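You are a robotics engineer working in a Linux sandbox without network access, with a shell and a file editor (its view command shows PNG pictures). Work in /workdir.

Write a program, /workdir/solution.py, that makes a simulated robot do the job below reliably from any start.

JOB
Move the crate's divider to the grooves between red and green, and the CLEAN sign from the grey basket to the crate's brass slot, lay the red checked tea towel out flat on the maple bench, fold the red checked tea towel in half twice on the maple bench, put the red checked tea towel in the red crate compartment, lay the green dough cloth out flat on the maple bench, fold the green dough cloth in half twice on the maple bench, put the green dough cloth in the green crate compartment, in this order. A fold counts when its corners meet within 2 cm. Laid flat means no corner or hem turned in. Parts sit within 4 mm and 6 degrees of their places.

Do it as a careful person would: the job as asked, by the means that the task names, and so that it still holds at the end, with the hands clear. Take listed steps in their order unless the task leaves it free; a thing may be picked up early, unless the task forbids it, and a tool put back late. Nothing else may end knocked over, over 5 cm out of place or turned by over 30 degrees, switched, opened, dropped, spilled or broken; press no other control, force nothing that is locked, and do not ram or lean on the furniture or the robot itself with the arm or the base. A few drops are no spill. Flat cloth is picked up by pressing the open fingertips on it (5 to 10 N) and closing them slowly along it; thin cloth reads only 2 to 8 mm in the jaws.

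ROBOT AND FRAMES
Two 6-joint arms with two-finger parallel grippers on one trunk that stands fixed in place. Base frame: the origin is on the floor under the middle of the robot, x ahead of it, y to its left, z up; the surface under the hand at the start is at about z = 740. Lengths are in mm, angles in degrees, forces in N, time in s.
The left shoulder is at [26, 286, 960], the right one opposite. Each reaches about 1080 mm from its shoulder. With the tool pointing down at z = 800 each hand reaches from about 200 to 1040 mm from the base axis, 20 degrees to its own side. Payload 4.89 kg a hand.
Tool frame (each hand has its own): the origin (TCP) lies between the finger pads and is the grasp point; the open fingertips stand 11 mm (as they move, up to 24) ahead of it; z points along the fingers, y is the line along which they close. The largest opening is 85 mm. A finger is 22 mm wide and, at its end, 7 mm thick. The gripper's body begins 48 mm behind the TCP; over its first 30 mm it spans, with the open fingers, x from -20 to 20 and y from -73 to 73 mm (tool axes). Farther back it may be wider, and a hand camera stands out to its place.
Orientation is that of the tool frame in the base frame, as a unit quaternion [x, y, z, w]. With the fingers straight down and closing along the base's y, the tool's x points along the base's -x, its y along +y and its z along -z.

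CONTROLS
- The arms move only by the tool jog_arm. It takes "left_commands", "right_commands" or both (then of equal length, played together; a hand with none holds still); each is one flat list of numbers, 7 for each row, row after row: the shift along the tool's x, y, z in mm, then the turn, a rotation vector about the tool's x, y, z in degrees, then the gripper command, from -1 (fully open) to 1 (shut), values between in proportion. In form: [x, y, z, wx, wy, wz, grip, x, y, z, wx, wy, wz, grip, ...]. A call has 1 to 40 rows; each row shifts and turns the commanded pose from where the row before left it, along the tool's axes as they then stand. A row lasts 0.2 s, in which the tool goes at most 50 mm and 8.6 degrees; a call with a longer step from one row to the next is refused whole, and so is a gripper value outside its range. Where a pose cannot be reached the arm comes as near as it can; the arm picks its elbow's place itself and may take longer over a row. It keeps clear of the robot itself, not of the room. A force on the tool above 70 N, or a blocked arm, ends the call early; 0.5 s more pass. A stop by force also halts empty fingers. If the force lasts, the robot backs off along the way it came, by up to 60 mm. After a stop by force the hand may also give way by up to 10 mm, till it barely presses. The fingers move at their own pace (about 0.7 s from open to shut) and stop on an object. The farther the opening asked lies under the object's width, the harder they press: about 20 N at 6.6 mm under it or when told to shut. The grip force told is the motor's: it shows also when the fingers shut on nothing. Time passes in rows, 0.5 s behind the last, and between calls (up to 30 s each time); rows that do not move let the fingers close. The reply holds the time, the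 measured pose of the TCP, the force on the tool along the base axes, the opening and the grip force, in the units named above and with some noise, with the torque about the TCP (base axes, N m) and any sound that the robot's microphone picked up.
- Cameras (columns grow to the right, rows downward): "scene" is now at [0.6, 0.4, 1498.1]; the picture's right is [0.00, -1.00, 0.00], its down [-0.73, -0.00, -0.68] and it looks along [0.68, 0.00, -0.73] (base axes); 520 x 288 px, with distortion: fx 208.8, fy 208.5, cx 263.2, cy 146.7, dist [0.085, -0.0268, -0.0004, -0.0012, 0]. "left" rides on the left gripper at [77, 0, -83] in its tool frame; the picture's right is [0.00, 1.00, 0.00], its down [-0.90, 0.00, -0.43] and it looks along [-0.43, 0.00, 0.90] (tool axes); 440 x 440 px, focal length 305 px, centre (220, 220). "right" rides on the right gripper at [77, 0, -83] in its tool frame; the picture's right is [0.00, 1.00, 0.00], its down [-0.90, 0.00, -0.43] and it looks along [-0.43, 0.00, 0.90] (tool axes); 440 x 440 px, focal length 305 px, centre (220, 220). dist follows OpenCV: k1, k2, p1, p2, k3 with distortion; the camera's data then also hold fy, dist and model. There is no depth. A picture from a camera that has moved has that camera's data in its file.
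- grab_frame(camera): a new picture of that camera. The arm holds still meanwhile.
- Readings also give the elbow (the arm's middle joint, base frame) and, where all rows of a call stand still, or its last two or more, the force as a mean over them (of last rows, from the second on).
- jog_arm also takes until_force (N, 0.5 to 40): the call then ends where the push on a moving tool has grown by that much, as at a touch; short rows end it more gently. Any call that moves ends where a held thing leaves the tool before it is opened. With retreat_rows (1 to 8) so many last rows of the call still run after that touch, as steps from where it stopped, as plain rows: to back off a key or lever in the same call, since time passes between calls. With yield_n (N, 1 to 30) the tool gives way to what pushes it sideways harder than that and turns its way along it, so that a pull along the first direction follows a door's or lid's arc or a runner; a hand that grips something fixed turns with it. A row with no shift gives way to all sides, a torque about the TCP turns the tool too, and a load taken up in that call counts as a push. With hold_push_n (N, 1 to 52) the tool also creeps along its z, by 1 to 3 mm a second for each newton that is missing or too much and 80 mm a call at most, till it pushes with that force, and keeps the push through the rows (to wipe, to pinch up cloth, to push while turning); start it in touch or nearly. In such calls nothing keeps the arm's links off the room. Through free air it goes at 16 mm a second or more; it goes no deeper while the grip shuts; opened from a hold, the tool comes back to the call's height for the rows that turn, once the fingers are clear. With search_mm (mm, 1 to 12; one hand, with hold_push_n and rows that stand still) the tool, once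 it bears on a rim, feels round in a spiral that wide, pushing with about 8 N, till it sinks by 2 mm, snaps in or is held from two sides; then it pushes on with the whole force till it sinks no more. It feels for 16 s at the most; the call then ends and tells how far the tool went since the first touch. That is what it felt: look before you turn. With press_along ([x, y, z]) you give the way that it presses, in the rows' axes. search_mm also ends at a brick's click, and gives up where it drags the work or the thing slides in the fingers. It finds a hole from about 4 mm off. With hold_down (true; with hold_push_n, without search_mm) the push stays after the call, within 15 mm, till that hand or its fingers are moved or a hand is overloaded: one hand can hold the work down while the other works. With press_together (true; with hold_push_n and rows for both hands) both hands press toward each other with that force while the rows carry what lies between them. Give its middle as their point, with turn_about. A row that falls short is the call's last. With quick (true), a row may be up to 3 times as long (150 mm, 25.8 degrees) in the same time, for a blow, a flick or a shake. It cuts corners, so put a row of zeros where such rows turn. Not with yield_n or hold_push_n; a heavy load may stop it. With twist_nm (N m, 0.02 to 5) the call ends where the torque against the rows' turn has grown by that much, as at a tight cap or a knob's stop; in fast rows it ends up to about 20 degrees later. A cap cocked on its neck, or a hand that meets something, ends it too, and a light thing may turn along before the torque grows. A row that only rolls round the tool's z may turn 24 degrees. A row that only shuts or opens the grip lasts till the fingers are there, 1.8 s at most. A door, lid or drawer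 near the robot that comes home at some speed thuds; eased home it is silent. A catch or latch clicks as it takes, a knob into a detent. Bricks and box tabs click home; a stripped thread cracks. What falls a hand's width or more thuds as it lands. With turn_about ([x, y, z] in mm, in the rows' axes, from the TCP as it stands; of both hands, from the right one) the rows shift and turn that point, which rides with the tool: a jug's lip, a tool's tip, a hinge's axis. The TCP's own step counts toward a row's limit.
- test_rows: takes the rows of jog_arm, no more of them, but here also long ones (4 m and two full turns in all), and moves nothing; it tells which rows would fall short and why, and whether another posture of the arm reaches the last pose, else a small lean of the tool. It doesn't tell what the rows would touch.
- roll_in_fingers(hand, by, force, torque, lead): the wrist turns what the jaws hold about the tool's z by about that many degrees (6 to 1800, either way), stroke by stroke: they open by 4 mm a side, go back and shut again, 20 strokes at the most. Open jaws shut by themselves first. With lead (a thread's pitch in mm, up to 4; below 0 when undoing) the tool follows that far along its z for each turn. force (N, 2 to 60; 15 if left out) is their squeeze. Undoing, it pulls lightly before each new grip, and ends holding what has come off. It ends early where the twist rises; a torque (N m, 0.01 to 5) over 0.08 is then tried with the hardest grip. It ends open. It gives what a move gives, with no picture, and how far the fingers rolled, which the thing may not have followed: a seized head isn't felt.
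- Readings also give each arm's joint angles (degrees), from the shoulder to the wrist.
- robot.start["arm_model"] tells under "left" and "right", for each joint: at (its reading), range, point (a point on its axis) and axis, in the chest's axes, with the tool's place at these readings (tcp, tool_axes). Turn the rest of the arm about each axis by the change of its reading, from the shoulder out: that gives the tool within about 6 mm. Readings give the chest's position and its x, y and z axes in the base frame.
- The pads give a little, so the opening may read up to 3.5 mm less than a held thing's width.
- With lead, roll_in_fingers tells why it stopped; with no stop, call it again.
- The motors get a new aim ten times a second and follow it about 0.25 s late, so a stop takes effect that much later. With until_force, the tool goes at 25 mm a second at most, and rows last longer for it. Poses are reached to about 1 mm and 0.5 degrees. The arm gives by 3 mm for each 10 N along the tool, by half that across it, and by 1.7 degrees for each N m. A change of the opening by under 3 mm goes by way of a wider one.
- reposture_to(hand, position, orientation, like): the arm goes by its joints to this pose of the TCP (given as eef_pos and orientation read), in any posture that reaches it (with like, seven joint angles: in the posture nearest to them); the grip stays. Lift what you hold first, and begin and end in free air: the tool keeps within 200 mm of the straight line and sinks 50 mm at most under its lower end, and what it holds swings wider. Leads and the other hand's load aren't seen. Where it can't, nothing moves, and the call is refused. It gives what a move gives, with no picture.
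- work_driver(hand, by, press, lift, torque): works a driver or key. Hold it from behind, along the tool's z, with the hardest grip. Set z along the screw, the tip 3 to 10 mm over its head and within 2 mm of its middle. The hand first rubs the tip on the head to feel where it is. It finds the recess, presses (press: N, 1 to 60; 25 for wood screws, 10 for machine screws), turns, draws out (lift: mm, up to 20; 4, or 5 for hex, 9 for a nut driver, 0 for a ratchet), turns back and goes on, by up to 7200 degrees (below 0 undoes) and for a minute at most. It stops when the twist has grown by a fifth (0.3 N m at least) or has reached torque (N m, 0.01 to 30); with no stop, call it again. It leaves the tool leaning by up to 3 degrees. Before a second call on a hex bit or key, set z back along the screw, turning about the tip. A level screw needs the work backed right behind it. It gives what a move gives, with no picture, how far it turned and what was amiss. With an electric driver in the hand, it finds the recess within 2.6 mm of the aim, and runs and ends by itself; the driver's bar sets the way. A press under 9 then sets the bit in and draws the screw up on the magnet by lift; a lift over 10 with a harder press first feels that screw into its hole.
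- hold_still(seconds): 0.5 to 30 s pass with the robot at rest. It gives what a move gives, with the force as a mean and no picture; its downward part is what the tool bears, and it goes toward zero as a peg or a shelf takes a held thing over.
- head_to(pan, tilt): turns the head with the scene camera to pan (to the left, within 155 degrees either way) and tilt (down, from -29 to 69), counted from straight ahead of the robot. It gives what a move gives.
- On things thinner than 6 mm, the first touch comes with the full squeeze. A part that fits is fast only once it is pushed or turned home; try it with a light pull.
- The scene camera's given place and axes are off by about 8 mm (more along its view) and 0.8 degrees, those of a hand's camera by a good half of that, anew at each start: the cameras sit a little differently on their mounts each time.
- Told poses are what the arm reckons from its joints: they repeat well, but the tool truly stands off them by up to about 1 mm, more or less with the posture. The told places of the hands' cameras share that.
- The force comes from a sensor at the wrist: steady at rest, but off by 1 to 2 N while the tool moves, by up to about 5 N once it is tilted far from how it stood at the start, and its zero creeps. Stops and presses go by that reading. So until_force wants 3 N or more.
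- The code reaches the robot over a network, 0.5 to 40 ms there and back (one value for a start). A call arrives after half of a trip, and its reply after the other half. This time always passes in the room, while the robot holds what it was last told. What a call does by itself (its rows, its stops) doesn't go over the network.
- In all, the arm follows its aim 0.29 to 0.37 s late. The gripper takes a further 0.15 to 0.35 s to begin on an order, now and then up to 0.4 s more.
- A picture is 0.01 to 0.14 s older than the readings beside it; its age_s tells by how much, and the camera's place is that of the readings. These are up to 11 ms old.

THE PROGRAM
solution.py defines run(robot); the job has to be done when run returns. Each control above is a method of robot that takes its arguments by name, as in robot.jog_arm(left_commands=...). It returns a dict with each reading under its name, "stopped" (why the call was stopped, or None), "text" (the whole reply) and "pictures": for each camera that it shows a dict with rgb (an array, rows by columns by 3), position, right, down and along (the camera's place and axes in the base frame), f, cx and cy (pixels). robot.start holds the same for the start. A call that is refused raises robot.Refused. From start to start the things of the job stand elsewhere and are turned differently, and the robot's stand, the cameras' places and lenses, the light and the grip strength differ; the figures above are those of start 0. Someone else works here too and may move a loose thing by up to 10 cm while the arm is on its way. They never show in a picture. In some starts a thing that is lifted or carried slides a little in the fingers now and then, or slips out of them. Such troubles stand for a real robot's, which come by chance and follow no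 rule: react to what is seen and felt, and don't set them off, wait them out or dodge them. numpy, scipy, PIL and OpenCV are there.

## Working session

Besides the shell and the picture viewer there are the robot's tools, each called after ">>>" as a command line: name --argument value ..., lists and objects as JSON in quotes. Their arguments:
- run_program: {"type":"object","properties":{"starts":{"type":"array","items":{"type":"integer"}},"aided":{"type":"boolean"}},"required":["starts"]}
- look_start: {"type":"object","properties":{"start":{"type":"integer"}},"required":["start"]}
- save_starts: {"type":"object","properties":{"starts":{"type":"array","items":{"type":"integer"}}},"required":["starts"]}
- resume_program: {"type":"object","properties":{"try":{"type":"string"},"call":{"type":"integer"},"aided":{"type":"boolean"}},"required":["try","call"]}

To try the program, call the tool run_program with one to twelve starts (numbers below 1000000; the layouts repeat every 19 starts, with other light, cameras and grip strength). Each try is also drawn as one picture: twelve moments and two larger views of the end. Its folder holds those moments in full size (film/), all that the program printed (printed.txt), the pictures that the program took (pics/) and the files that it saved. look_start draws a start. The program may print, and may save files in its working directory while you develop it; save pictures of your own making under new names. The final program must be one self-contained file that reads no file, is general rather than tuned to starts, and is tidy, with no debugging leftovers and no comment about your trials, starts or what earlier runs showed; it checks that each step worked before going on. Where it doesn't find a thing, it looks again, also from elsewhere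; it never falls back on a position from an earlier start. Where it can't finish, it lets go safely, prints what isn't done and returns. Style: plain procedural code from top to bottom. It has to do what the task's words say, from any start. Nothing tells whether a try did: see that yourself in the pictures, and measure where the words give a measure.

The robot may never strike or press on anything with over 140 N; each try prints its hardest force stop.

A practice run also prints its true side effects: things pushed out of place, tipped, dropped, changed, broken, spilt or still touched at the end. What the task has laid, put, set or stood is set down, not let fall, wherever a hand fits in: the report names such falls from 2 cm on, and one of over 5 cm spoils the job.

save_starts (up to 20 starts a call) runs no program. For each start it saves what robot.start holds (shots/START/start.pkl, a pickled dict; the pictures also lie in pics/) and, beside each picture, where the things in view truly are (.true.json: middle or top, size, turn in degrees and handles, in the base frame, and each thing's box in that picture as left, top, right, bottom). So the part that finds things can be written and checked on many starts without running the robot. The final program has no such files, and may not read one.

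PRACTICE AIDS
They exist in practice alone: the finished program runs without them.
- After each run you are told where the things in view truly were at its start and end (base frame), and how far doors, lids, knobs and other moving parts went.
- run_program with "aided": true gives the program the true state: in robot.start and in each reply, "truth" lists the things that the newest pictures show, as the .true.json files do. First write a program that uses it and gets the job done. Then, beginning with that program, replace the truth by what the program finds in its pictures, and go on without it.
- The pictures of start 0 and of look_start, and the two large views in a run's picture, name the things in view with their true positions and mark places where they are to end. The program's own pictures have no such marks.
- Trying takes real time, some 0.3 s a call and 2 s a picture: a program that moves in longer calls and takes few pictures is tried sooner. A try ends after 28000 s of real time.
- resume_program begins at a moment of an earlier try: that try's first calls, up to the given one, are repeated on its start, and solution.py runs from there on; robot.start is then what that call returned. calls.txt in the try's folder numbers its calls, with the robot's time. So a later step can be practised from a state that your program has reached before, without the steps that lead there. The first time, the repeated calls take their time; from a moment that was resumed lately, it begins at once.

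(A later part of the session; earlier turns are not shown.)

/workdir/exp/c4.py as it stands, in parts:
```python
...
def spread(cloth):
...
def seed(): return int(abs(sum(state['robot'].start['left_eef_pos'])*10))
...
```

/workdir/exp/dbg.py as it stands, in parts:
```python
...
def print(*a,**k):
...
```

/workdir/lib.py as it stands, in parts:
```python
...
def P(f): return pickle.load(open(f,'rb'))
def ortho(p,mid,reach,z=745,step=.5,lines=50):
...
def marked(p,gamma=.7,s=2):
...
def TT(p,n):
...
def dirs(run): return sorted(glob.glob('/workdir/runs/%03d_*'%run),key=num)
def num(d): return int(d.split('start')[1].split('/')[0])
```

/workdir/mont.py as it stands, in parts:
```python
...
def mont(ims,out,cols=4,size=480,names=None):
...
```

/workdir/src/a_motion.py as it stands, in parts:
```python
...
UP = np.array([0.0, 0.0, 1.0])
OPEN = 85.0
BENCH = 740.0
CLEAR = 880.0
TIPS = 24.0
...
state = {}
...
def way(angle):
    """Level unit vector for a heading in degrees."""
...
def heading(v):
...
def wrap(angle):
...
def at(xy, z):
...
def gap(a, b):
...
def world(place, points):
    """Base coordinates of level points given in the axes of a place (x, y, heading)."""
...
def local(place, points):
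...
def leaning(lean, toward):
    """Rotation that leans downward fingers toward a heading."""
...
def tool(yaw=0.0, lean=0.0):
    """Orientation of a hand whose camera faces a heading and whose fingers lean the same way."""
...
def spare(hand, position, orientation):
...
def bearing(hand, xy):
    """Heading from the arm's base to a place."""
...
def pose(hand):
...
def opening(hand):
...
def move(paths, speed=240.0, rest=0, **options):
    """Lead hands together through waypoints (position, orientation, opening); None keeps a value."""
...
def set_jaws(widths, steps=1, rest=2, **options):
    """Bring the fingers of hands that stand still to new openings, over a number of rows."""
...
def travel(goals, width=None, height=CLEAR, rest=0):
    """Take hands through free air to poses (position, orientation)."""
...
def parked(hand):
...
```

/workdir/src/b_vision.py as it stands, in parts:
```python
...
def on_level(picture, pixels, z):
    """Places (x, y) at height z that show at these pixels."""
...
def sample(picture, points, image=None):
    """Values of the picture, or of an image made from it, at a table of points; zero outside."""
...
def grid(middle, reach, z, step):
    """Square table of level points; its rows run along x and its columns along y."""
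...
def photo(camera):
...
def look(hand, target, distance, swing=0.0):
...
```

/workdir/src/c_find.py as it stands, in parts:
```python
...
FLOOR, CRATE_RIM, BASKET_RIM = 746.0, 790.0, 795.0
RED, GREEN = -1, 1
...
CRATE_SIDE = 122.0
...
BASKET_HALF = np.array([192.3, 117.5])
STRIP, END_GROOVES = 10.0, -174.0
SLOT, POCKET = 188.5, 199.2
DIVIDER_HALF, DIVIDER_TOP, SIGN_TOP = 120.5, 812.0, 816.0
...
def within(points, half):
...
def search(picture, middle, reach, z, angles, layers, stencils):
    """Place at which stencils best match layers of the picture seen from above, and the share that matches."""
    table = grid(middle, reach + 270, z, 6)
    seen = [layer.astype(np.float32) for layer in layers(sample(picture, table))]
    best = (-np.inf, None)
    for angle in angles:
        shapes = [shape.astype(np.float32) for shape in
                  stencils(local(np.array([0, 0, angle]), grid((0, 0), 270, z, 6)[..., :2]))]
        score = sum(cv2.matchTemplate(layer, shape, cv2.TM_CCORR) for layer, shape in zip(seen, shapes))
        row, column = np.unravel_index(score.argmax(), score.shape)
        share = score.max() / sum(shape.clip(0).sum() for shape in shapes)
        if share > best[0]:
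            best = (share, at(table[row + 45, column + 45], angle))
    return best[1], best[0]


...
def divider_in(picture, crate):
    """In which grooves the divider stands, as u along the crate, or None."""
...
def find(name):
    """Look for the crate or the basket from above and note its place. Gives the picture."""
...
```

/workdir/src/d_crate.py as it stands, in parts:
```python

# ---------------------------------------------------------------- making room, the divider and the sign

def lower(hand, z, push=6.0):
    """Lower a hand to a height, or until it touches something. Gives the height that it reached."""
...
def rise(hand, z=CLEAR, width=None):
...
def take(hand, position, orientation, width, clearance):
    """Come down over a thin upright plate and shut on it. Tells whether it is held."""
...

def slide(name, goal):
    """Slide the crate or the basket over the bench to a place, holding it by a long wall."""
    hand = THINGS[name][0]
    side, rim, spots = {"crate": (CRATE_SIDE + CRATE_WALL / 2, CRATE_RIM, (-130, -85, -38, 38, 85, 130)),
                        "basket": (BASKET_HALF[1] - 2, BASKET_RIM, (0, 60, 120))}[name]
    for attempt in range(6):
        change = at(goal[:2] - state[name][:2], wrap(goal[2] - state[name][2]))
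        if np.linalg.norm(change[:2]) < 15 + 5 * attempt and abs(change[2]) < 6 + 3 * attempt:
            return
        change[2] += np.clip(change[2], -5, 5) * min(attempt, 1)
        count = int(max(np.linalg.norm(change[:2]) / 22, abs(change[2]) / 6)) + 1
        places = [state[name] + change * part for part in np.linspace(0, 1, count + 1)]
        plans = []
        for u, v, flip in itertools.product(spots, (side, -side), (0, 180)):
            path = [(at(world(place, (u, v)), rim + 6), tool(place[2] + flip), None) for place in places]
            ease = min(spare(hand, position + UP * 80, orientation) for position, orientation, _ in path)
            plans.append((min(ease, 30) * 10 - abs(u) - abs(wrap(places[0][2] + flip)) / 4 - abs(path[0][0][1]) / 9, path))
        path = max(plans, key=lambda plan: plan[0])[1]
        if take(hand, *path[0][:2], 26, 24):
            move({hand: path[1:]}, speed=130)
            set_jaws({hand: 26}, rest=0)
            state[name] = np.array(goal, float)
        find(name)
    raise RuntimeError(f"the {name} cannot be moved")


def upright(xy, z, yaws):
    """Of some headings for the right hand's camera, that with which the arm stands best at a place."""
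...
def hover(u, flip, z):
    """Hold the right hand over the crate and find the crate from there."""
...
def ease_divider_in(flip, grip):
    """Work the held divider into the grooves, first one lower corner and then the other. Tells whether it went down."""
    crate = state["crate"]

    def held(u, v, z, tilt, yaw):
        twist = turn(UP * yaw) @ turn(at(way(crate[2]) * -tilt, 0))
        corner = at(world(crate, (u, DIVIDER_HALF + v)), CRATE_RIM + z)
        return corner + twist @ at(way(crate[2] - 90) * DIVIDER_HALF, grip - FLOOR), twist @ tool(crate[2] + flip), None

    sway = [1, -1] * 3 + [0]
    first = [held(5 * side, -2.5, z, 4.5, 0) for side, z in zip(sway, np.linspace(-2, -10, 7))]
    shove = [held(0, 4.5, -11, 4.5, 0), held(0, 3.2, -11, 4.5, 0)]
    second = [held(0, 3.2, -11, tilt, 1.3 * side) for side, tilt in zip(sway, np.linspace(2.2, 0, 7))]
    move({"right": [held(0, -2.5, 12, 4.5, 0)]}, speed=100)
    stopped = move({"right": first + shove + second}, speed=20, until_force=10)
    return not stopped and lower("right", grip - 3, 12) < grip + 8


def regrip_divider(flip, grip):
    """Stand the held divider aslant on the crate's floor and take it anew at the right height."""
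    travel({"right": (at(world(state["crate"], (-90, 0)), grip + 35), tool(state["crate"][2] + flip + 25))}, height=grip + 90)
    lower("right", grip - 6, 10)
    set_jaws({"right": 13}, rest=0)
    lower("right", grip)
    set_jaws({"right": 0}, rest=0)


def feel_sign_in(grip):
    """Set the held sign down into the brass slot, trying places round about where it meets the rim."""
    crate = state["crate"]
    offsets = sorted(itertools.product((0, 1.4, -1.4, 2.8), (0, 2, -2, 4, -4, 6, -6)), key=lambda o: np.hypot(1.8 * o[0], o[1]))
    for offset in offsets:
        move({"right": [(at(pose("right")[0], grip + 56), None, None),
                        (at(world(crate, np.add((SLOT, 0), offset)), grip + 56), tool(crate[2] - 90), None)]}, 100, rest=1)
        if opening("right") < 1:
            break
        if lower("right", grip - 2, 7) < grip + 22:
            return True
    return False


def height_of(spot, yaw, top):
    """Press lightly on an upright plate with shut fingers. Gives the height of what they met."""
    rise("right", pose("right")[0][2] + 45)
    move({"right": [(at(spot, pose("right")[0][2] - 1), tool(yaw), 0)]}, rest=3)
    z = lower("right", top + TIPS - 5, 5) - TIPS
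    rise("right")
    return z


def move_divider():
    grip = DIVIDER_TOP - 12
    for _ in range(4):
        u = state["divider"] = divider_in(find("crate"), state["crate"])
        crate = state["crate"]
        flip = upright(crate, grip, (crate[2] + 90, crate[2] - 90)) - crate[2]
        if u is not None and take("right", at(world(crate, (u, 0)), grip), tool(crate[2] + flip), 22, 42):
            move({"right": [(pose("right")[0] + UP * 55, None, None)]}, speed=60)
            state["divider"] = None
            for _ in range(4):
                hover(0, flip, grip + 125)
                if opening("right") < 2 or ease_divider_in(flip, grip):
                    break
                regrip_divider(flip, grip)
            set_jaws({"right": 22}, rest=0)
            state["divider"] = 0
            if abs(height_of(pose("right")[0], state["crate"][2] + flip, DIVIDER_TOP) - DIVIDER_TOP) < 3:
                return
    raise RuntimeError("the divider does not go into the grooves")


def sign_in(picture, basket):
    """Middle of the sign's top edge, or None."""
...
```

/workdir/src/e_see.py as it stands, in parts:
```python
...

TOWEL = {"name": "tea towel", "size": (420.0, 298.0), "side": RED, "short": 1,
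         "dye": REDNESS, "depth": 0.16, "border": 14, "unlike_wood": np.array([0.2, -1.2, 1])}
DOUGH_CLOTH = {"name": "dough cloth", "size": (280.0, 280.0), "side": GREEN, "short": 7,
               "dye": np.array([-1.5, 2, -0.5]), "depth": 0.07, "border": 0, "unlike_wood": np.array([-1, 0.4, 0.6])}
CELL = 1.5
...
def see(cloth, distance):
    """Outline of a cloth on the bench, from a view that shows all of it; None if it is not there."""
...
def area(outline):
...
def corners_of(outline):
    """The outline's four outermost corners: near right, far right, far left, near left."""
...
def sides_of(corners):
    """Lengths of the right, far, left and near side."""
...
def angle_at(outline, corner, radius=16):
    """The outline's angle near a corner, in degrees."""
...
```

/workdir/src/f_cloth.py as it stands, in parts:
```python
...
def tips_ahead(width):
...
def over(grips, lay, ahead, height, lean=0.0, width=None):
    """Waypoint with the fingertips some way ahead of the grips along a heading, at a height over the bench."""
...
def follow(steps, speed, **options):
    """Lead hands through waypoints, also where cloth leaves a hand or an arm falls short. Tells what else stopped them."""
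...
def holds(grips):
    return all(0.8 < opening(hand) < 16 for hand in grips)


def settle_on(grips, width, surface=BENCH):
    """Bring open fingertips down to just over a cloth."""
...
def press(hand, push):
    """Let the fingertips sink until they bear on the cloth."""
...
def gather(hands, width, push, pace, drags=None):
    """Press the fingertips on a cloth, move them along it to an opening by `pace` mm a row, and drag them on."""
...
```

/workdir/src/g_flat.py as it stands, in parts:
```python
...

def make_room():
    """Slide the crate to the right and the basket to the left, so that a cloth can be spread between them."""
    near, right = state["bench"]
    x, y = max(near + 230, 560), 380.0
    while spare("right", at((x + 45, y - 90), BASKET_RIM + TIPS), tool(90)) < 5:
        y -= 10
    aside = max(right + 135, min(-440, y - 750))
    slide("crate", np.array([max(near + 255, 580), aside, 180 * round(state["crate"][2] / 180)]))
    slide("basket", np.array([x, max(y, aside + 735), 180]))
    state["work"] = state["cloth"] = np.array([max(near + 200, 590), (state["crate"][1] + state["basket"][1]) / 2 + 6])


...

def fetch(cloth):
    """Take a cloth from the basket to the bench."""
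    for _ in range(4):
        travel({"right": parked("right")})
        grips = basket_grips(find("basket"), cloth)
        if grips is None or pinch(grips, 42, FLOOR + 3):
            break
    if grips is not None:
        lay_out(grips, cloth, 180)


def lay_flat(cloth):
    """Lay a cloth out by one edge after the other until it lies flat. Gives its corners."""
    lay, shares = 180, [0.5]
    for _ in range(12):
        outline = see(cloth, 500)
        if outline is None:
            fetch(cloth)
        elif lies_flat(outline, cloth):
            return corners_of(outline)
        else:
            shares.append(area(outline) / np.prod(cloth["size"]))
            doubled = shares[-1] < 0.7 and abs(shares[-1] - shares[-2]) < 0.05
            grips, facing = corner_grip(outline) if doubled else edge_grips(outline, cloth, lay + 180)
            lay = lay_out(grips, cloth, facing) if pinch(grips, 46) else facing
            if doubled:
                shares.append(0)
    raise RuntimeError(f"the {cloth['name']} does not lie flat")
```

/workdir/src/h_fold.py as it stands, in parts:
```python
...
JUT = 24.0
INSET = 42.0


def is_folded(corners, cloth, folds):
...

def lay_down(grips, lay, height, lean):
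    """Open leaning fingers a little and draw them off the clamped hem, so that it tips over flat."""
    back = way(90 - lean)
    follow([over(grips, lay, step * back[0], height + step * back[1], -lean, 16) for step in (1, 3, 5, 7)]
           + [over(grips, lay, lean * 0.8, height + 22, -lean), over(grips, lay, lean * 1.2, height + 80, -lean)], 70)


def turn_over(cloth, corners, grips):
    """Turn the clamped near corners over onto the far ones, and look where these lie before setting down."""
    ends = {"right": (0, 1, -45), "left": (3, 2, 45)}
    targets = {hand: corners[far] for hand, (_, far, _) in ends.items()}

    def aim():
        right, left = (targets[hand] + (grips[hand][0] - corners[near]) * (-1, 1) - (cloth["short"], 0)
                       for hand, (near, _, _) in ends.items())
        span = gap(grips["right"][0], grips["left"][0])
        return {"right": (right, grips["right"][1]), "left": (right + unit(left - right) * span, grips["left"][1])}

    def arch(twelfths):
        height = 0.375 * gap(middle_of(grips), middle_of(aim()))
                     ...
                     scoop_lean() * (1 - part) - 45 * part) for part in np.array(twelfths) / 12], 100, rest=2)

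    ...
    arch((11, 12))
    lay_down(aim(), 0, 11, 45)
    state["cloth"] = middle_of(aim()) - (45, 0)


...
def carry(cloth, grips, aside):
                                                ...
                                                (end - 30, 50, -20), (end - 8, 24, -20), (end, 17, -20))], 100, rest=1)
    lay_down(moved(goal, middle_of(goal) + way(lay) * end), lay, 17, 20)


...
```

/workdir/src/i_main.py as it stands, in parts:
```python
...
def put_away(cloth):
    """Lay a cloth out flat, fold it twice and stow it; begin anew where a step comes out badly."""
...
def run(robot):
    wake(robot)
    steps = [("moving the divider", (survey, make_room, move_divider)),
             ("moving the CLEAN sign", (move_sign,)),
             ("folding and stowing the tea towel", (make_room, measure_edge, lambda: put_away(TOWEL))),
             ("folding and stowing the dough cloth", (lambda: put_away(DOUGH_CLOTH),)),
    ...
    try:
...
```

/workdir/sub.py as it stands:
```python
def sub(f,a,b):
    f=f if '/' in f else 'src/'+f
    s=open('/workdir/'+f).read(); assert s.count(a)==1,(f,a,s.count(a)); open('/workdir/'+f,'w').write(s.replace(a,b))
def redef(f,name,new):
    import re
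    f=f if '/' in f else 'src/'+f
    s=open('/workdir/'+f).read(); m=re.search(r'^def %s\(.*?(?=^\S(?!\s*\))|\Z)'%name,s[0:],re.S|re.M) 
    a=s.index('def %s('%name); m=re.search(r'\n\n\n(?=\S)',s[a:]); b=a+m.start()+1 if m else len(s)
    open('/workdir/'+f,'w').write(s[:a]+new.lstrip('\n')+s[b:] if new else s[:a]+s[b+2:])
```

```bash
cd /workdir && cp -r src old/src_051 && python3 - <<'E'
from sub import *
# cloth side
sub('f_cloth.py','''    return all(0.8 < opening(hand) < 16 for hand in grips)''','''    return all(0.8 < opening(hand) < 16 and state["reply"][hand + "_gripper_force"] > 5 for hand in grips)''')
sub('e_see.py','''"side": RED, "short": 1,''','''"side": RED, "curl": 16,''')
sub('e_see.py','''"side": GREEN, "short": 7,''','''"side": GREEN, "curl": 24,''')
redef('e_see.py','lies_flat','''
def lies_flat(outline, cloth, lays):
    """Whether the outline has the cloth's whole area, whole sides and square corners. Each lay rounds these a little."""
    corners, (length, width) = corners_of(outline), cloth["size"]
    return (area(outline) > (length - 11) * (width - 11)
            and (sides_of(corners) > np.array([width, length] * 2) - cloth["curl"] - lays).all()
            and all(angle_at(outline, corner) < 120 + 4 * lays for corner in corners))
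''')
sub('g_flat.py','''    for _ in range(12):
        outline = see(cloth, 500)''','''    for lays in range(12):
        outline = see(cloth, 500)''')
sub('g_flat.py','lies_flat(outline, cloth):','lies_flat(outline, cloth, min(lays, 5)):')
redef('h_fold.py','lay_down','''
def lay_down(grips, lay, height, lean, widths):
    """Open leaning fingers by stages and draw them off the clamped hem, so that it tips over flat."""
    back = way(90 - lean)
    follow([over(grips, lay, *(back * (2 * index + 1) + (0, height)), -lean, width)
            for index, width in enumerate(np.repeat(widths, 4))]
           + [over(grips, lay, lean * 0.8, height + 22, -lean), over(grips, lay, lean * 1.2, height + 80, -lean)], 70)
''')
sub('h_fold.py','lay_down(aim(), 0, 11, 45)','lay_down(aim(), 0, 11, 45, (16, 32))')
sub('h_fold.py','lay, 17, 20)','lay, 17, 20, (16,))')
sub('h_fold.py','- (cloth["short"], 0)','- SPRING')
sub('h_fold.py','INSET = 42.0\n','INSET = 42.0\nSPRING = np.array([4.0, 3.0])\n')
E
python3 - <<'E'
exec(open('/workdir/lib.py').read())
print(glob.glob('/workdir/runs/033_start31/*')[:60])
print(glob.glob('/workdir/runs/051_start47/*.pkl'))
for f in sorted(glob.glob('/workdir/runs/051_start47/*.pkl'))[-6:]+sorted(glob.glob('/workdir/runs/033_start31/*.pkl'))[-8:]:
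    p=P(f); t=TT(p,'sign'); print(f[-24:],t and {k:v for k,v in t.items() if k in('centre','yaw','size','box','tilt')})
E
```

```text
['/workdir/runs/033_start31/p067_right.pkl', '/workdir/runs/033_start31/log.txt', '/workdir/runs/033_start31/p075_left.pkl', '/workdir/runs/033_start31/film', '/workdir/runs/033_start31/p054_right.pkl', '/workdir/runs/033_start31/calls.txt', '/workdir/runs/033_start31/solution.py', '/workdir/runs/033_start31/p029_right.pkl', '/workdir/runs/033_start31/p005_left.pkl', '/workdir/runs/033_start31/p077_right.pkl', '/workdir/runs/033_start31/p004_right.pkl', '/workdir/runs/033_start31/p002_scene.pkl', '/workdir/runs/033_start31/p065_left.pkl', '/workdir/runs/033_start31/p011_left.pkl', '/workdir/runs/033_start31/p070_left.pkl', '/workdir/runs/033_start31/p072_right.pkl', '/workdir/runs/033_start31/p044_left.pkl', '/workdir/runs/033_start31/p014_left.pkl', '/workdir/runs/033_start31/p046_right.pkl', '/workdir/runs/033_start31/p008_left.pkl', '/workdir/runs/033_start31/p052_right.pkl', '/workdir/runs/033_start31/printed.txt', '/workdir/runs/033_start31/p056_right.pkl', '/workdir/runs/033_start31/p021_right.pkl', '/workdir/runs/033_start31/p010_right.pkl', '/workdir/runs/033_start31/p023_right.pkl', '/workdir/runs/033_start31/pics', '/workdir/runs/033_start31/p080_left.pkl', '/workdir/runs/033_start31/p013_right.pkl', '/workdir/runs/033_start31/p007_right.pkl', '/workdir/runs/033_start31/film.png']
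['/workdir/runs/051_start47/p030_right.pkl', '/workdir/runs/051_start47/p086_left.pkl', '/workdir/runs/051_start47/p067_right.pkl', '/workdir/runs/051_start47/p005_left.pkl', '/workdir/runs/051_start47/p004_right.pkl', '/workdir/runs/051_start47/p002_scene.pkl', '/workdir/runs/051_start47/p011_left.pkl', '/workdir/runs/051_start47/p081_left.pkl', '/workdir/runs/051_start47/p088_right.pkl', '/workdir/runs/051_start47/p028_left.pkl', '/workdir/runs/051_start47/p076_left.pkl', '/workdir/runs/051_start47/p060_right.pkl', '/workdir/runs/051_start47/p014_left.pkl', '/workdir/runs/051_start47/p058_left.pkl', '/workdir/runs/051_start47/p046_right.pkl', '/workdir/runs/051_start47/p083_right.pkl', '/workdir/runs/051_start47/p008_left.pkl', '/workdir/runs/051_start47/p036_right.pkl', '/workdir/runs/051_start47/p078_right.pkl', '/workdir/runs/051_start47/p021_right.pkl', '/workdir/runs/051_start47/p010_right.pkl', '/workdir/runs/051_start47/p091_left.pkl', '/workdir/runs/051_start47/p013_right.pkl', '/workdir/runs/051_start47/p007_right.pkl']
1_start47/p078_right.pkl {'centre': [707.0, -104.0, 742.0], 'size': [60.0, 4.0, 70.0], 'yaw': 154.0, 'tilt': 90}
51_start47/p081_left.pkl {'centre': [707.0, -104.0, 742.0], 'size': [60.0, 4.0, 70.0], 'yaw': 154.0, 'tilt': 90}
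1_start47/p083_right.pkl {'centre': [707.0, -104.0, 742.0], 'size': [60.0, 4.0, 70.0], 'yaw': 154.0, 'tilt': 90}
51_start47/p086_left.pkl {'centre': [707.0, -104.0, 742.0], 'size': [60.0, 4.0, 70.0], 'yaw': 154.0, 'tilt': 90}
1_start47/p088_right.pkl {'centre': [707.0, -104.0, 742.0], 'size': [60.0, 4.0, 70.0], 'yaw': 154.0, 'tilt': 90}
51_start47/p091_left.pkl {'centre': [707.0, -104.0, 742.0], 'size': [60.0, 4.0, 70.0], 'yaw': 154.0, 'tilt': 90}
3_start31/p056_right.pkl {'centre': [389.0, 286.0, 759.0], 'size': [60.0, 4.0, 70.0], 'yaw': -92.0, 'tilt': 90}
33_start31/p065_left.pkl {'centre': [389.0, 286.0, 759.0], 'size': [60.0, 4.0, 70.0], 'yaw': -92.0, 'tilt': 90}
3_start31/p067_right.pkl {'centre': [389.0, 286.0, 759.0], 'size': [60.0, 4.0, 70.0], 'yaw': -92.0, 'tilt': 90}
33_start31/p070_left.pkl {'centre': [389.0, 286.0, 759.0], 'size': [60.0, 4.0, 70.0], 'yaw': -92.0, 'tilt': 90}
3_start31/p072_right.pkl {'centre': [389.0, 286.0, 759.0], 'size': [60.0, 4.0, 70.0], 'yaw': -92.0, 'tilt': 90}
33_start31/p075_left.pkl {'centre': [389.0, 286.0, 759.0], 'size': [60.0, 4.0, 70.0], 'yaw': -92.0, 'tilt': 90}
3_start31/p077_right.pkl {'centre': [389.0, 286.0, 759.0], 'size': [60.0, 4.0, 70.0], 'yaw': -92.0, 'tilt': 90}
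33_start31/p080_left.pkl {'centre': [389.0, 286.0, 759.0], 'size': [60.0, 4.0, 70.0], 'yaw': -92.0, 'tilt': 90}
```

```bash
cd /workdir && python3 - <<'E'
exec(open('/workdir/lib.py').read())
ims=[]
for f in ['runs/033_start31/p065_left.pkl','runs/033_start31/p067_right.pkl','runs/051_start47/p078_right.pkl','runs/051_start47/p081_left.pkl']:
    p=P(f); ims.append(marked(p,.8))
    t=TT(p,'sign'); ims.append(ortho(p,t['centre'],80,t['centre'][2]+2,.4,0)[0])
mont(ims,'v/m.png',4,380)
E
```

```text
(no output)
```

View /workdir/v/m.png

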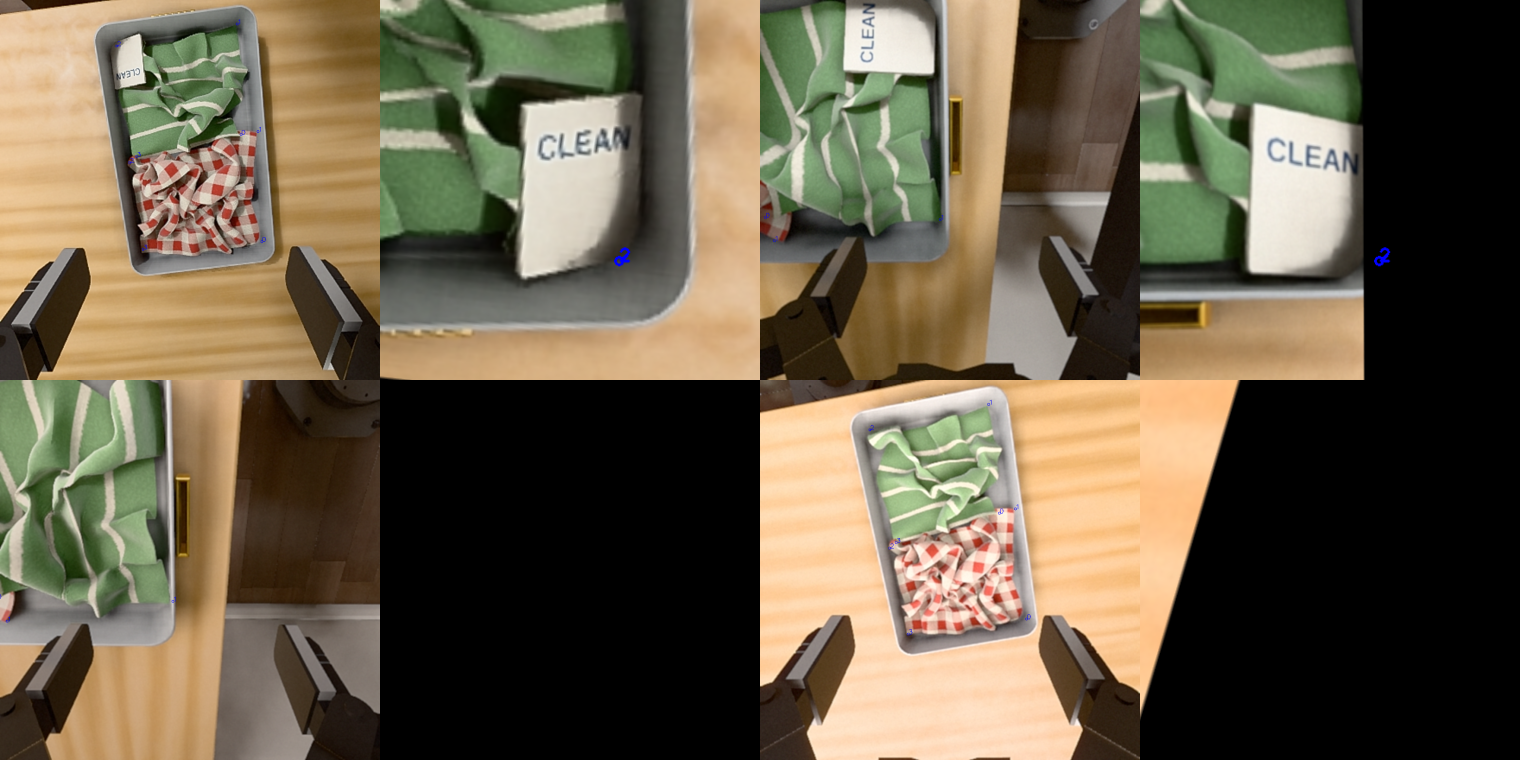

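```bash
cd /workdir && python3 - <<'E'
exec(open('/workdir/lib.py').read())
p=P('runs/051_start47/p078_right.pkl'); state.update(p['state'])
for x,y in [(470,-170),(616,-170),(616,-60),(580,-60),(470,-60),(560,-60)]:
    out=[]
    for dT in (-30,0,30):
        T=bearing('right',(x,y))+dT
        for lean,z in ((-50,748),(40,810),(-50,870),(40,870)):
            R=tool(T,lean); out.append(round(spare('right',at((x,y),z)-R[:,2]*20,R)))
    print(x,y,out)
for d in dirs(51)+dirs(50)+dirs(45):
    f=sorted(glob.glob(d+'/p*.pkl'))
    for g in f:
        p=P(g)
        if 'move_sign' in p['who'] and 'find' not in p['who']: print(num(d)%19,p['state']['bench'].round(),p['state']['crate'].round(),p['state']['basket'].round()); break
E
```

```text
470 -170 [225, 59, 206, 64, 206, 22, 187, 28, 231, 44, 213, 56]
616 -170 [95, 193, 79, 196, 74, 162, 59, 166, 101, 181, 86, 188]
616 -60 [42, 247, 28, 249, 20, 218, 6, 220, 47, 236, 33, 241]
580 -60 [72, 216, 57, 219, 51, 186, 36, 189, 78, 205, 63, 211]
470 -60 [159, 127, 142, 131, 139, 94, 122, 98, 165, 114, 149, 122]
560 -60 [89, 199, 73, 202, 67, 169, 52, 172, 94, 188, 79, 194]
3 [ 345. -648.] [ 599. -438.   -1.] [578. 339. 179.]
4 [ 388. -498.] [ 647. -363.  181.] [618. 329. 180.]
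9 [ 450. -484.] [ 706. -345.    0.] [680. 306. 180.]
10 [ 404. -546.] [ 659. -412.    0.] [631. 329. 180.]
11 [ 399. -605.] [ 656. -441.  179.] [628. 329. 180.]
13 [ 401. -709.] [ 654. -438.  179.] [629. 329. 181.]
14 [ 384. -674.] [ 652. -443.    2.] [613. 330. 179.]
17 [ 399. -598.] [ 651. -440.    0.] [629. 330. 180.]
6 [ 284. -333.] [ 568. -192.  354.] [559. 355. 180.]
0 [ 398. -700.] [ 660. -443.    1.] [627. 328. 180.]
3 [ 325. -646.] [ 582. -440.   -0.] [561. 360. 179.]
4 [ 404. -480.] [ 657. -345.  181.] [635. 328. 180.]
5 [ 337. -536.] [ 595. -400.    1.] [570. 358. 179.]
8 [ 338. -590.] [ 593. -441.   -0.] [567. 359. 180.]
9 [ 432. -495.] [ 688. -361.    1.] [663. 314. 180.]
12 [ 287. -597.] [ 597. -442.    7.] [557. 360. 181.]
18 [ 433. -651.] [ 691. -451.  182.] [663. 301. 180.]
1 [ 383. -486.] [ 650. -354.  186.] [613. 342. 180.]
2 [ 387. -703.] [ 639. -442.  179.] [616. 341. 180.]
6 [ 285. -594.] [ 579. -439.   -2.] [556. 359. 181.]
7 [ 444. -529.] [ 704. -393.    1.] [671. 300. 180.]
15 [ 493. -602.] [ 752. -469.   -3.] [722. 267. 180.]
16 [ 285. -694.] [ 579. -442.  180.] [560. 359. 180.]
```

```bash
cd /workdir && python3 - <<'E'
from sub import *
redef('g_flat.py','make_room','')
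sub('d_crate.py','''def slide(name, goal):''','''def plan_room():
    """Choose places for the crate and the basket between which a cloth can be spread."""
    near, right = state["bench"]
    x, y = max(near + 230, 560), 380.0
    while spare("right", at((x + 45, y - 90), BASKET_RIM + TIPS), tool(90)) < 5 and y > 0:
        y -= 10
    aside = max(right + 135, min(-440, y - 750))
    y = max(y, aside + 735)
    state["aside"] = {"crate": np.array([max(near + 255, 580), aside, 180 * round(state["crate"][2] / 180)]),
                      "basket": np.array([x, y, 180])}
    state["work"] = state["cloth"] = np.array([max(near + 200, 590), (aside + y) / 2 + 6])


def slide(name, goal):''')
sub('d_crate.py','making room, the divider and the sign','making room and moving the divider')
sub('d_crate.py','''    shove = [held(0, 4.5, -11, 4.5, 0), held(0, 3.2, -11, 4.5, 0)]
    second = [held(0, 3.2, -11, tilt, 1.3 * side) for side, tilt in zip(sway, np.linspace(2.2, 0, 7))]
''','''    shove = [held(u, v, -11, 4.5, 0) for u, v in ((2, 1), (-2, 4), (0, 6.5), (0, 5.5))]
    second = [held(0, 5.5, -11, tilt, yaw * side)
              for side, tilt, yaw in zip(sway, np.linspace(2.2, -0.8, 7), np.linspace(1.3, 3, 7))] + [held(0, 5.5, -15, 0, 0)]
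''')
redef('d_crate.py','regrip_divider','''
def regrip_divider(flip, grip):
    """Stand the held divider aslant in the crate, turn it loosely until the walls centre it, and take it anew."""
    yaw = state["crate"][2] + flip
    travel({"right": (at(world(state["crate"], (-90, 0)), grip + 35), tool(yaw + 25))}, height=grip + 90)
    if opening("right") > 2:
        lower("right", grip - 6, 10)
        set_jaws({"right": 9.5}, rest=0)
        lower("right", grip)
        move({"right": [(None, tool(yaw + slant), None) for slant in (20, 15, 10, 5, 0, -5, 2, 0)]})
        set_jaws({"right": 0}, rest=0)
''')
redef('d_crate.py','height_of','''
def is_seated(top):
    """Let go of an upright plate and press on it lightly. Tells whether its top is where it should be."""
    set_jaws({"right": 22}, rest=0)
    rise("right", top + TIPS + 40)
    set_jaws({"right": 0}, rest=0)
    z = lower("right", top + TIPS - 6, 5) - TIPS
    rise("right")
    return abs(z - top) < 3
''')
redef('d_crate.py','move_divider','''
def move_divider():
    slide("crate", state["aside"]["crate"])
    grip = DIVIDER_TOP - 12
    for _ in range(6):
        u = state["divider"] = divider_in(find("crate"), state["crate"])
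        crate = state["crate"]
        flip = upright(crate, grip, (crate[2] + 90, crate[2] - 90)) - crate[2]
        if u is not None and take("right", at(world(crate, (u, 0)), grip), tool(crate[2] + flip), 22, 42):
            move({"right": [(pose("right")[0] + UP * 55, None, None)]}, speed=60)
            state["divider"] = None
            for attempt in range(4):
                if attempt or u != END_GROOVES:
                    regrip_divider(flip, grip)
                hover(0, flip, grip + 125)
                if opening("right") < 2 or ease_divider_in(flip, grip):
                    break
            state["divider"] = 0
            if is_seated(DIVIDER_TOP):
                return
    raise RuntimeError("the divider does not go into the grooves")
''')
for n in ('feel_sign_in','sign_in','move_sign'): redef('d_crate.py',n,'')
s=open('src/d_crate.py').read().rstrip('\n')+'\n'; open('src/d_crate.py','w').write(s)
open('src/d_sign.py','w').write('''

# ---------------------------------------------------------------- moving the sign
# A standing sign's place points away from its back, a lying one's to its top.

SIGN_HALF = np.array([35.0, 30.0])
SIGN_GRIP = SIGN_TOP + 6


def standing_sign_in(picture, place, top):
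    """Middle of the sign's top edge near a place, or None."""
    table = np.array([[at(world(place, (u, v)), top) for v in np.arange(-45, 45.1, 0.25)] for u in np.arange(-8, 8.1, 0.25)])
    pale = sample(picture, table).min(axis=-1).astype(np.float32)
    stencil = np.pad(np.ones((17, 241), np.float32), ((10, 10), (24, 24)))
    score = cv2.matchTemplate(pale, stencil, cv2.TM_CCOEFF_NORMED)
    row, column = np.unravel_index(score.argmax(), score.shape)
    return table[row + 18, column + 144, :2] if score.max() > 0.5 else None


def lying_sign_in(picture, middle):
    """Place at which the sign lies flat, known by its pale face and its lettering, or None."""
    table = grid(middle, 300, FLOOR, CELL)
    pale = sample(picture, table).min(axis=-1).astype(np.float32)
    best = (0.72, None)
    for angle in range(0, 360, 3):
        points = local(np.array([0, 0, angle]), grid((0, 0), 34 * CELL, 0, CELL)[..., :2])
        stencil = within(points, SIGN_HALF) - 0.4 * within(points - (15, 0), (6, 22))
        score = cv2.matchTemplate(pale, stencil.astype(np.float32), cv2.TM_CCOEFF_NORMED)
        row, column = np.unravel_index(score.argmax(), score.shape)
        if score.max() > best[0]:
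            best = (score.max(), at(table[row + 34, column + 34], angle))
    return best[1]


def find_lying_sign(middles):
    for middle in middles:
        place = lying_sign_in(look("right", at(middle, BENCH), 430), middle)
        if place is not None:
            place = lying_sign_in(look("right", at(place, BENCH), 270), place)
        if place is not None:
            return place
    return None


def take_standing_sign(place, top):
    facing, grip = tool(place[2] - 90), top + SIGN_GRIP - SIGN_TOP
    travel({"right": (at(world(place, (0, -25)), grip + 85), facing)}, OPEN, rest=2)
    spot = standing_sign_in(photo("right"), place, top)
    return spot is not None and take("right", at(spot, grip), facing, 24, 25)


def take_lying_sign(point, facing):
    """Take the sign by its side edges. Tells whether it is held."""
    settle_on({"right": (point, facing)}, 76, surface_at(point) + 5)
    press("right", 7)
    gather(["right"], 50, 7, 3)
    return 55 < opening("right") < 63


def surface_at(point):
    return FLOOR + 25 if within(local(state["basket"], point), BASKET_HALF) else BENCH


def room_at(point):
    """Distance of a point from the nearest wall of the basket or of a compartment."""
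    crate = np.abs(np.abs(local(state["crate"], point)) - (92, 0)) - (92, CRATE_SIDE)
    return min(abs(crate.max()), abs((np.abs(local(state["basket"], point)) - BASKET_HALF).max()))


def draw_sign_clear(place):
    """Slide the lying sign away from the walls under the fingertips."""
    path = [place[:2]]
    for _ in range(6):
        path.append(max((path[-1] + 10 * way(angle) for angle in range(0, 360, 15)), key=room_at))
    settle_on({"right": (path[0], tool(upright(place, FLOOR, heading(path[3] - path[0]) + np.array([0, 180]))))}, 0, CRATE_RIM)
    press("right", 5)
    move({"right": [(at(point, pose("right")[0][2]), None, None) for point in path]}, speed=30, hold_push_n=5)


def shift_lying_sign(place, goal):
    """Carry the lying sign to a place on the bench."""
    spin = np.clip(wrap(goal[2] - place[2]), -150, 150)
    yaw = max((place[2], place[2] + 180), key=lambda yaw: min(
        spare("right", at(place, FLOOR), tool(yaw)), spare("right", at(goal, FLOOR), tool(yaw + spin))))
    if take_lying_sign(place[:2], tool(yaw)):
        travel({"right": (at(goal, BENCH + 40), tool(yaw + spin))}, height=BASKET_RIM + 45)
        lower("right", BENCH + tips_ahead(60), 4)
    set_jaws({"right": 76}, rest=0)


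def raise_sign(place):
    """Turn the lying sign up onto its bottom edge. Tells whether it was held until it stood."""
    if take_lying_sign(world(place, (24, 0)), tool(place[2], -50)):
        (position, facing), quarter = pose("right"), leaning(90, place[2])
        position = at(place, BENCH) + quarter @ (position - at(world(place, (-SIGN_HALF[0], 0)), BENCH + 2))
        travel({"right": (position + UP * 6, quarter @ facing)}, height=BENCH + 115, rest=1)
        move({"right": [(position - UP * 6, None, None)]}, speed=5, until_force=4)
    held = 55 < opening("right") < 63
    set_jaws({"right": 76}, 4, 0)
    return held


def recover_sign():
    """Look for the fallen sign and stand it on the bench. Gives the place where it stands, or None."""
    spot = np.array([max(state["bench"][0] + 120, 520), state["crate"][1] + 275])
    goal, middles = at(spot, bearing("right", spot)), [spot]
    for _ in range(6):
        place = find_lying_sign(middles + [world(state["crate"], (SLOT - 40, 0)), world(state["basket"], (POCKET - 40, 60)),
                                           spot + (250, 0), state["crate"], state["basket"]])
        if place is None:
            break
        if room_at(place[:2]) < 65:
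            middles = [place, spot]
            draw_sign_clear(place)
        elif gap(place[:2], spot) > 40 or abs(wrap(place[2] - goal[2])) > 35:
            middles = [spot, place]
            shift_lying_sign(place, goal)
        elif raise_sign(place):
            return place
    return None


def carry_sign():
    """Lift the sign and carry it to the slot over the bare bench, round the basket and the crate."""
    move({"right": [(pose("right")[0] + UP * 55, None, None)]}, speed=60)
    basket, crate = state["basket"], state["crate"]
    if pose("right")[0][1] > basket[1] - 100:
        travel({"right": (at(world(basket, (POCKET + 5, 190)), CLEAR), tool(basket[2] - 90))})
    if opening("right") > 1:
        travel({"right": (at(world(crate, (SLOT + 10, 0)) + (0, 200), CLEAR), tool(crate[2] - 90))})
    if opening("right") > 1:
        hover(SLOT, -90, SIGN_GRIP + 120)


def feel_sign_in():
    """Set the held sign down into the brass slot, trying places round about where it meets the rim."""
    crate = state["crate"]
    offsets = sorted(itertools.product((0, 1.4, -1.4, 2.8), (0, 2, -2, 4, -4)), key=lambda o: np.hypot(1.8 * o[0], o[1]))
    for offset in offsets[:13]:
        move({"right": [(at(pose("right")[0], SIGN_GRIP + 56), None, None),
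                        (at(world(crate, np.add((SLOT, 0), offset)), SIGN_GRIP + 56), tool(crate[2] - 90), None)]}, 100, rest=1)
        if opening("right") < 1 or lower("right", SIGN_GRIP - 2, 7) < SIGN_GRIP + 22:
            return True
    return False


def stand_sign():
    """Stand the held sign on the bench, so that it can be taken anew. Gives the place."""
    spot = np.array([max(state["bench"][0] + 120, 520), state["crate"][1] + 275])
    travel({"right": (at(spot, SIGN_GRIP + 20), tool())}, height=SIGN_GRIP + 80)
    lower("right", SIGN_GRIP - 10, 10)
    set_jaws({"right": 7.5}, rest=0)
    set_jaws({"right": 24}, rest=0)
    return at(spot, 90)


def move_sign():
    goal = state["aside"]["basket"].copy()
    goal[0] = max(goal[0], state["bench"][0] + 270)
    while spare("right", at(world(goal, (POCKET, -40)), SIGN_GRIP + 110), tool(90)) < 10 and goal[1] > 0:
        goal[1] -= 20
    travel({"right": parked("right")})
    slide("basket", goal)
    place = None
    for attempt in range(8):
        travel({"left": (at((640, 450), 1280), tool())}, OPEN)
        holder = ("basket", POCKET) if attempt % 2 == 0 else ("crate", SLOT)
        stand = (at(world(state[holder[0]], (holder[1], 0)), state[holder[0]][2]), SIGN_TOP)
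        if take_standing_sign(*(stand if place is None else (place, BENCH + 2 * SIGN_HALF[0]))):
            carry_sign()
            if opening("right") > 1 and not feel_sign_in():
                place = stand_sign()
                continue
        if gap(pose("right")[0][:2], world(state["crate"], (SLOT, 0))) < 10 and is_seated(SIGN_TOP):
            return
        travel({"right": parked("right")})
        find("basket")
        travel({"left": (at((640, 450), 1280), tool())}, OPEN)
        place = recover_sign()
    raise RuntimeError("the sign does not go into the slot")
''')
sub('i_main.py','(survey, make_room, move_divider)','(survey, plan_room, move_divider)')
sub('i_main.py','(make_room, measure_edge, lambda: put_away(TOWEL))','(measure_edge, lambda: put_away(TOWEL))')
sub('i_main.py','''    fetch(cloth)
    for _ in range(2):''','''    travel({"right": parked("right")}, OPEN)
    slide("basket", state["aside"]["basket"])
    fetch(cloth)
    for _ in range(3):''')
E
cat > fp.py <<'E'
exec(open('/workdir/lib.py').read())
import random
src=open('/workdir/src/d_sign.py').read().replace('best = (0.72, None)','best = (0, None)').replace('return best[1]','return best'); exec(src)
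fs=[f for r in (50,51) for d in dirs(r) for f in sorted(glob.glob(d+'/p0[0-7]*[tf].pkl'))]
random.seed(1); random.shuffle(fs)
out=[]
import time; t0=time.time()
for f in ['runs/033_start31/p065_left.pkl']+fs[:60]:
    p=P(f)
    if p['cam']=='scene': continue
    m=on_level(p,[(220,170)],746)[0]; s,q=lying_sign_in(p,m); out.append((round(float(s),2),f[-24:],q.round()))
print(out[0],time.time()-t0); print(*sorted(out,key=lambda o:-o[0])[:10],sep='\n')
E
python3 fp.py
```

```text
(0.64, '33_start31/p065_left.pkl', array([554., 561.,  90.])) 23.3594651222229
(0.76, '1_start52/p071_right.pkl', array([ 746., -381.,  351.]))
(0.71, '0_start60/p059_right.pkl', array([ 670., -531.,    0.]))
(0.69, '1_start48/p061_right.pkl', array([309.,  72.,  87.]))
(0.69, '0_start61/p059_right.pkl', array([ 418., -400.,  270.]))
(0.68, '0_start60/p053_right.pkl', array([307., 451., 270.]))
(0.67, '51_start63/p028_left.pkl', array([643., 723., 177.]))
(0.67, '0_start60/p021_right.pkl', array([ 664., -518.,    0.]))
(0.67, '50_start61/p005_left.pkl', array([731., 688.,  87.]))
(0.66, '0_start66/p004_right.pkl', array([ 475., -454.,   90.]))
(0.66, '1_start63/p046_right.pkl', array([485., -20., 192.]))
```

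```bash
cd /workdir && python3 - <<'E'
from sub import *
redef('d_sign.py','lying_sign_in','''
def lying_sign_in(picture, middle):
    """Place at which the sign lies flat, paler than what is beside each edge and than its lettering, or None."""
    table = grid(middle, 270, FLOOR, CELL)
    pale = np.log(sample(picture, table).min(axis=-1).astype(np.float32) + 60)
    edges = [(side * (SIGN_HALF - 4.5), side * (SIGN_HALF + 4.5), np.where(side, 4.5, SIGN_HALF))
             for side in np.array([(1, 0), (-1, 0), (0, 1), (0, -1)])]
    bands = edges + [((u, 0), (15, 0), (5, 21)) for u in (28, 0, -15)]
    best = (0, None)
    for angle in range(0, 360, 4):
        points = local(np.array([0, 0, angle]), grid((0, 0), 36 * CELL, 0, CELL)[..., :2])
        steps = []
        for light, dark, half in bands:
            light, dark = within(points - light, half), within(points - dark, half)
            steps.append(cv2.matchTemplate(pale, np.float32(light / light.sum() - dark / dark.sum()), cv2.TM_CCORR))
        score = np.sum(steps, axis=0) * (np.min(steps, axis=0) > 0.05)
        row, column = np.unravel_index(score.argmax(), score.shape)
        if score.max() > best[0]:
            best = (score.max(), at(table[row + 36, column + 36], angle))
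    return best[1]
''')
E
cat > fp.py <<'E'
exec(open('/workdir/lib.py').read())
import random
src=open('/workdir/src/d_sign.py').read().replace('angle))\n    return best[1]','angle),np.array(steps)[:,row,column]*100)\n    return best'); exec(src)
fs=[f for r in (50,51) for d in dirs(r) for f in sorted(glob.glob(d+'/p0[0-7]*[tf].pkl'))]
random.seed(1); random.shuffle(fs)
import time; t0=time.time()
for f in ['runs/033_start31/p065_left.pkl']+fs[:30]:
    p=P(f)
    m=on_level(p,[(220,170)],746)[0]; r=lying_sign_in(p,m)
    if r[0]: print(f[-24:],*r[1:],'basket' in p['state'] and local(p['state']['basket'],r[1][:2]))
print(time.time()-t0)
E
python3 fp.py
```

```text
33_start31/p065_left.pkl [412.8 297.3  32. ] [  5.9   6.7  49.8  15.7  65.4  78.8 107.3] [125.5  68.4]
51_start63/p028_left.pkl [633.9 514.2 204. ] [33.8 41.7  7.2 13.8 92.7 48.9 81.4] [-73.9  22.8]
1_start47/p078_right.pkl [661.2 465.1 144. ] [71.3 50.6  5.4  8.7 50.8 69.8 75.4] [  19.6 -158.4]
0_start60/p007_right.pkl [ 705.6 -579.5   84. ] [ 14.9 110.7  11.7  15.5   7.9   5.3  10.3] False
51_start42/p078_left.pkl [687.  335.6  60. ] [35.3 10.3 14.6 30.9 80.3 30.3 73.9] [-69.3  36.5]
51_start42/p005_left.pkl [430.4 428.9   4. ] [15.2 77.3 11.   5.8 71.3 66.5 54. ] False
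51_start41/p014_left.pkl [371.6 324.6 352. ] [14.9 64.5  5.2  8.3 66.1 47.2 61.6] False
1_start47/p013_right.pkl [ 472.4 -196.1   16. ] [26.4 17.5  5.   5.4 14.8 11.9 23.4] False
50_start60/p078_left.pkl [618.6 334.7  60. ] [29.8 22.7 12.7 41.  77.2 38.1 73.2] [-59.2  44.8]
1_start47/p030_right.pkl [ 504.8 -488.9  136. ] [ 9.6  6.8 12.2  8.9  7.6 31.  43.4] [173.5 875.4]
50_start65/p011_left.pkl [386.6 289.4   4. ] [15.6 88.   6.1  6.9 79.1 80.4 57.3] False
1_start42/p059_right.pkl [ 512.1 -166.3  152. ] [  5.2   7.4   7.9   5.6   7.3  84.1 103.6] [108.6 494.7]
51_start52/p011_left.pkl [697.1 316.8 228. ] [33.  16.8  9.5  8.3 79.3 53.7 60.1] False
1_start47/p007_right.pkl [916.  -83.4 276. ] [ 5.8  7.5  5.   7.1 76.2 22.  58.6] False
51_start49/p070_left.pkl [699.  256.5   0. ] [15.2  5.9 25.5 64.4 46.9 63.4 63.9] [-71.   72.8]
51_start48/p008_left.pkl [705.4 478.6 276. ] [18.  37.9 33.8 26.5 66.3 49.8 50.4] False
50_start62/p078_left.pkl [362.7 293.7  12. ] [13.8 43.9 11.8  7.8 70.3 55.5 67.1] [206.1  85.4]
50_start57/p011_left.pkl [726.7 283.6 204. ] [32.5 24.7  7.  12.4 76.  26.2 64.3] False
1_start48/p052_right.pkl [ 851.3 -509.2  224. ] [ 6.2  6.3  6.2 12.7 12.1 59.8 60.6] [-222.4  837.8]
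51_start41/p011_left.pkl [375.4 321.9   0. ] [21.  90.9  6.1  5.7 79.5 69.6 51.8] False
51_start50/p011_left.pkl [464.5 419.  188. ] [47.3 13.7 14.6 15.7 56.  48.4 93.7] False
50_start69/p011_left.pkl [618.8 368.2 228. ] [10.9 23.3 15.5  6.4 52.3 89.7 79.5] False
51_start63/p014_left.pkl [604.8 349.4 204. ] [29.5 32.8  6.8 15.3 84.  39.5 72.4] False
0_start69/p021_right.pkl [ 770.4 -255.8  268. ] [38.9 13.1  7.1  5.5 79.4 34.9 68.7] [-225.5  646.1]
1_start55/p046_right.pkl [623.  494.3 140. ] [80.1 42.8 11.4  6.  69.4 63.8 76.3] [   7.  -164.7]
1_start63/p030_right.pkl [ 395.8 -352.3  356. ] [ 6.3 24.2 57.6  6.1  5.2  9.7  5.2] [162.6 888.9]
0_start61/p004_right.pkl [544.8  37.7 284. ] [24.4 24.6  8.4  7.7 11.4  6.2  7.8] False
0_start60/p053_right.pkl [521.8 515.6 136. ] [55.9 17.2 10.2  8.3 60.2 58.9 68.1] [  40.8 -155. ]
51_start51/p005_left.pkl [439.6 298.7  24. ] [ 10.   37.1  24.4   7.9  58.8  95.7 101.3] False
1_start42/p010_right.pkl [675.  73. 312.] [ 5.2  5.3 15.4  5.2 28.  19.7 35. ] False
51_start63/p011_left.pkl [647.3 382.5  28. ] [ 6.1 28.7 14.7 25.3 48.2 53.2 64.5] False
37.08797287940979
```

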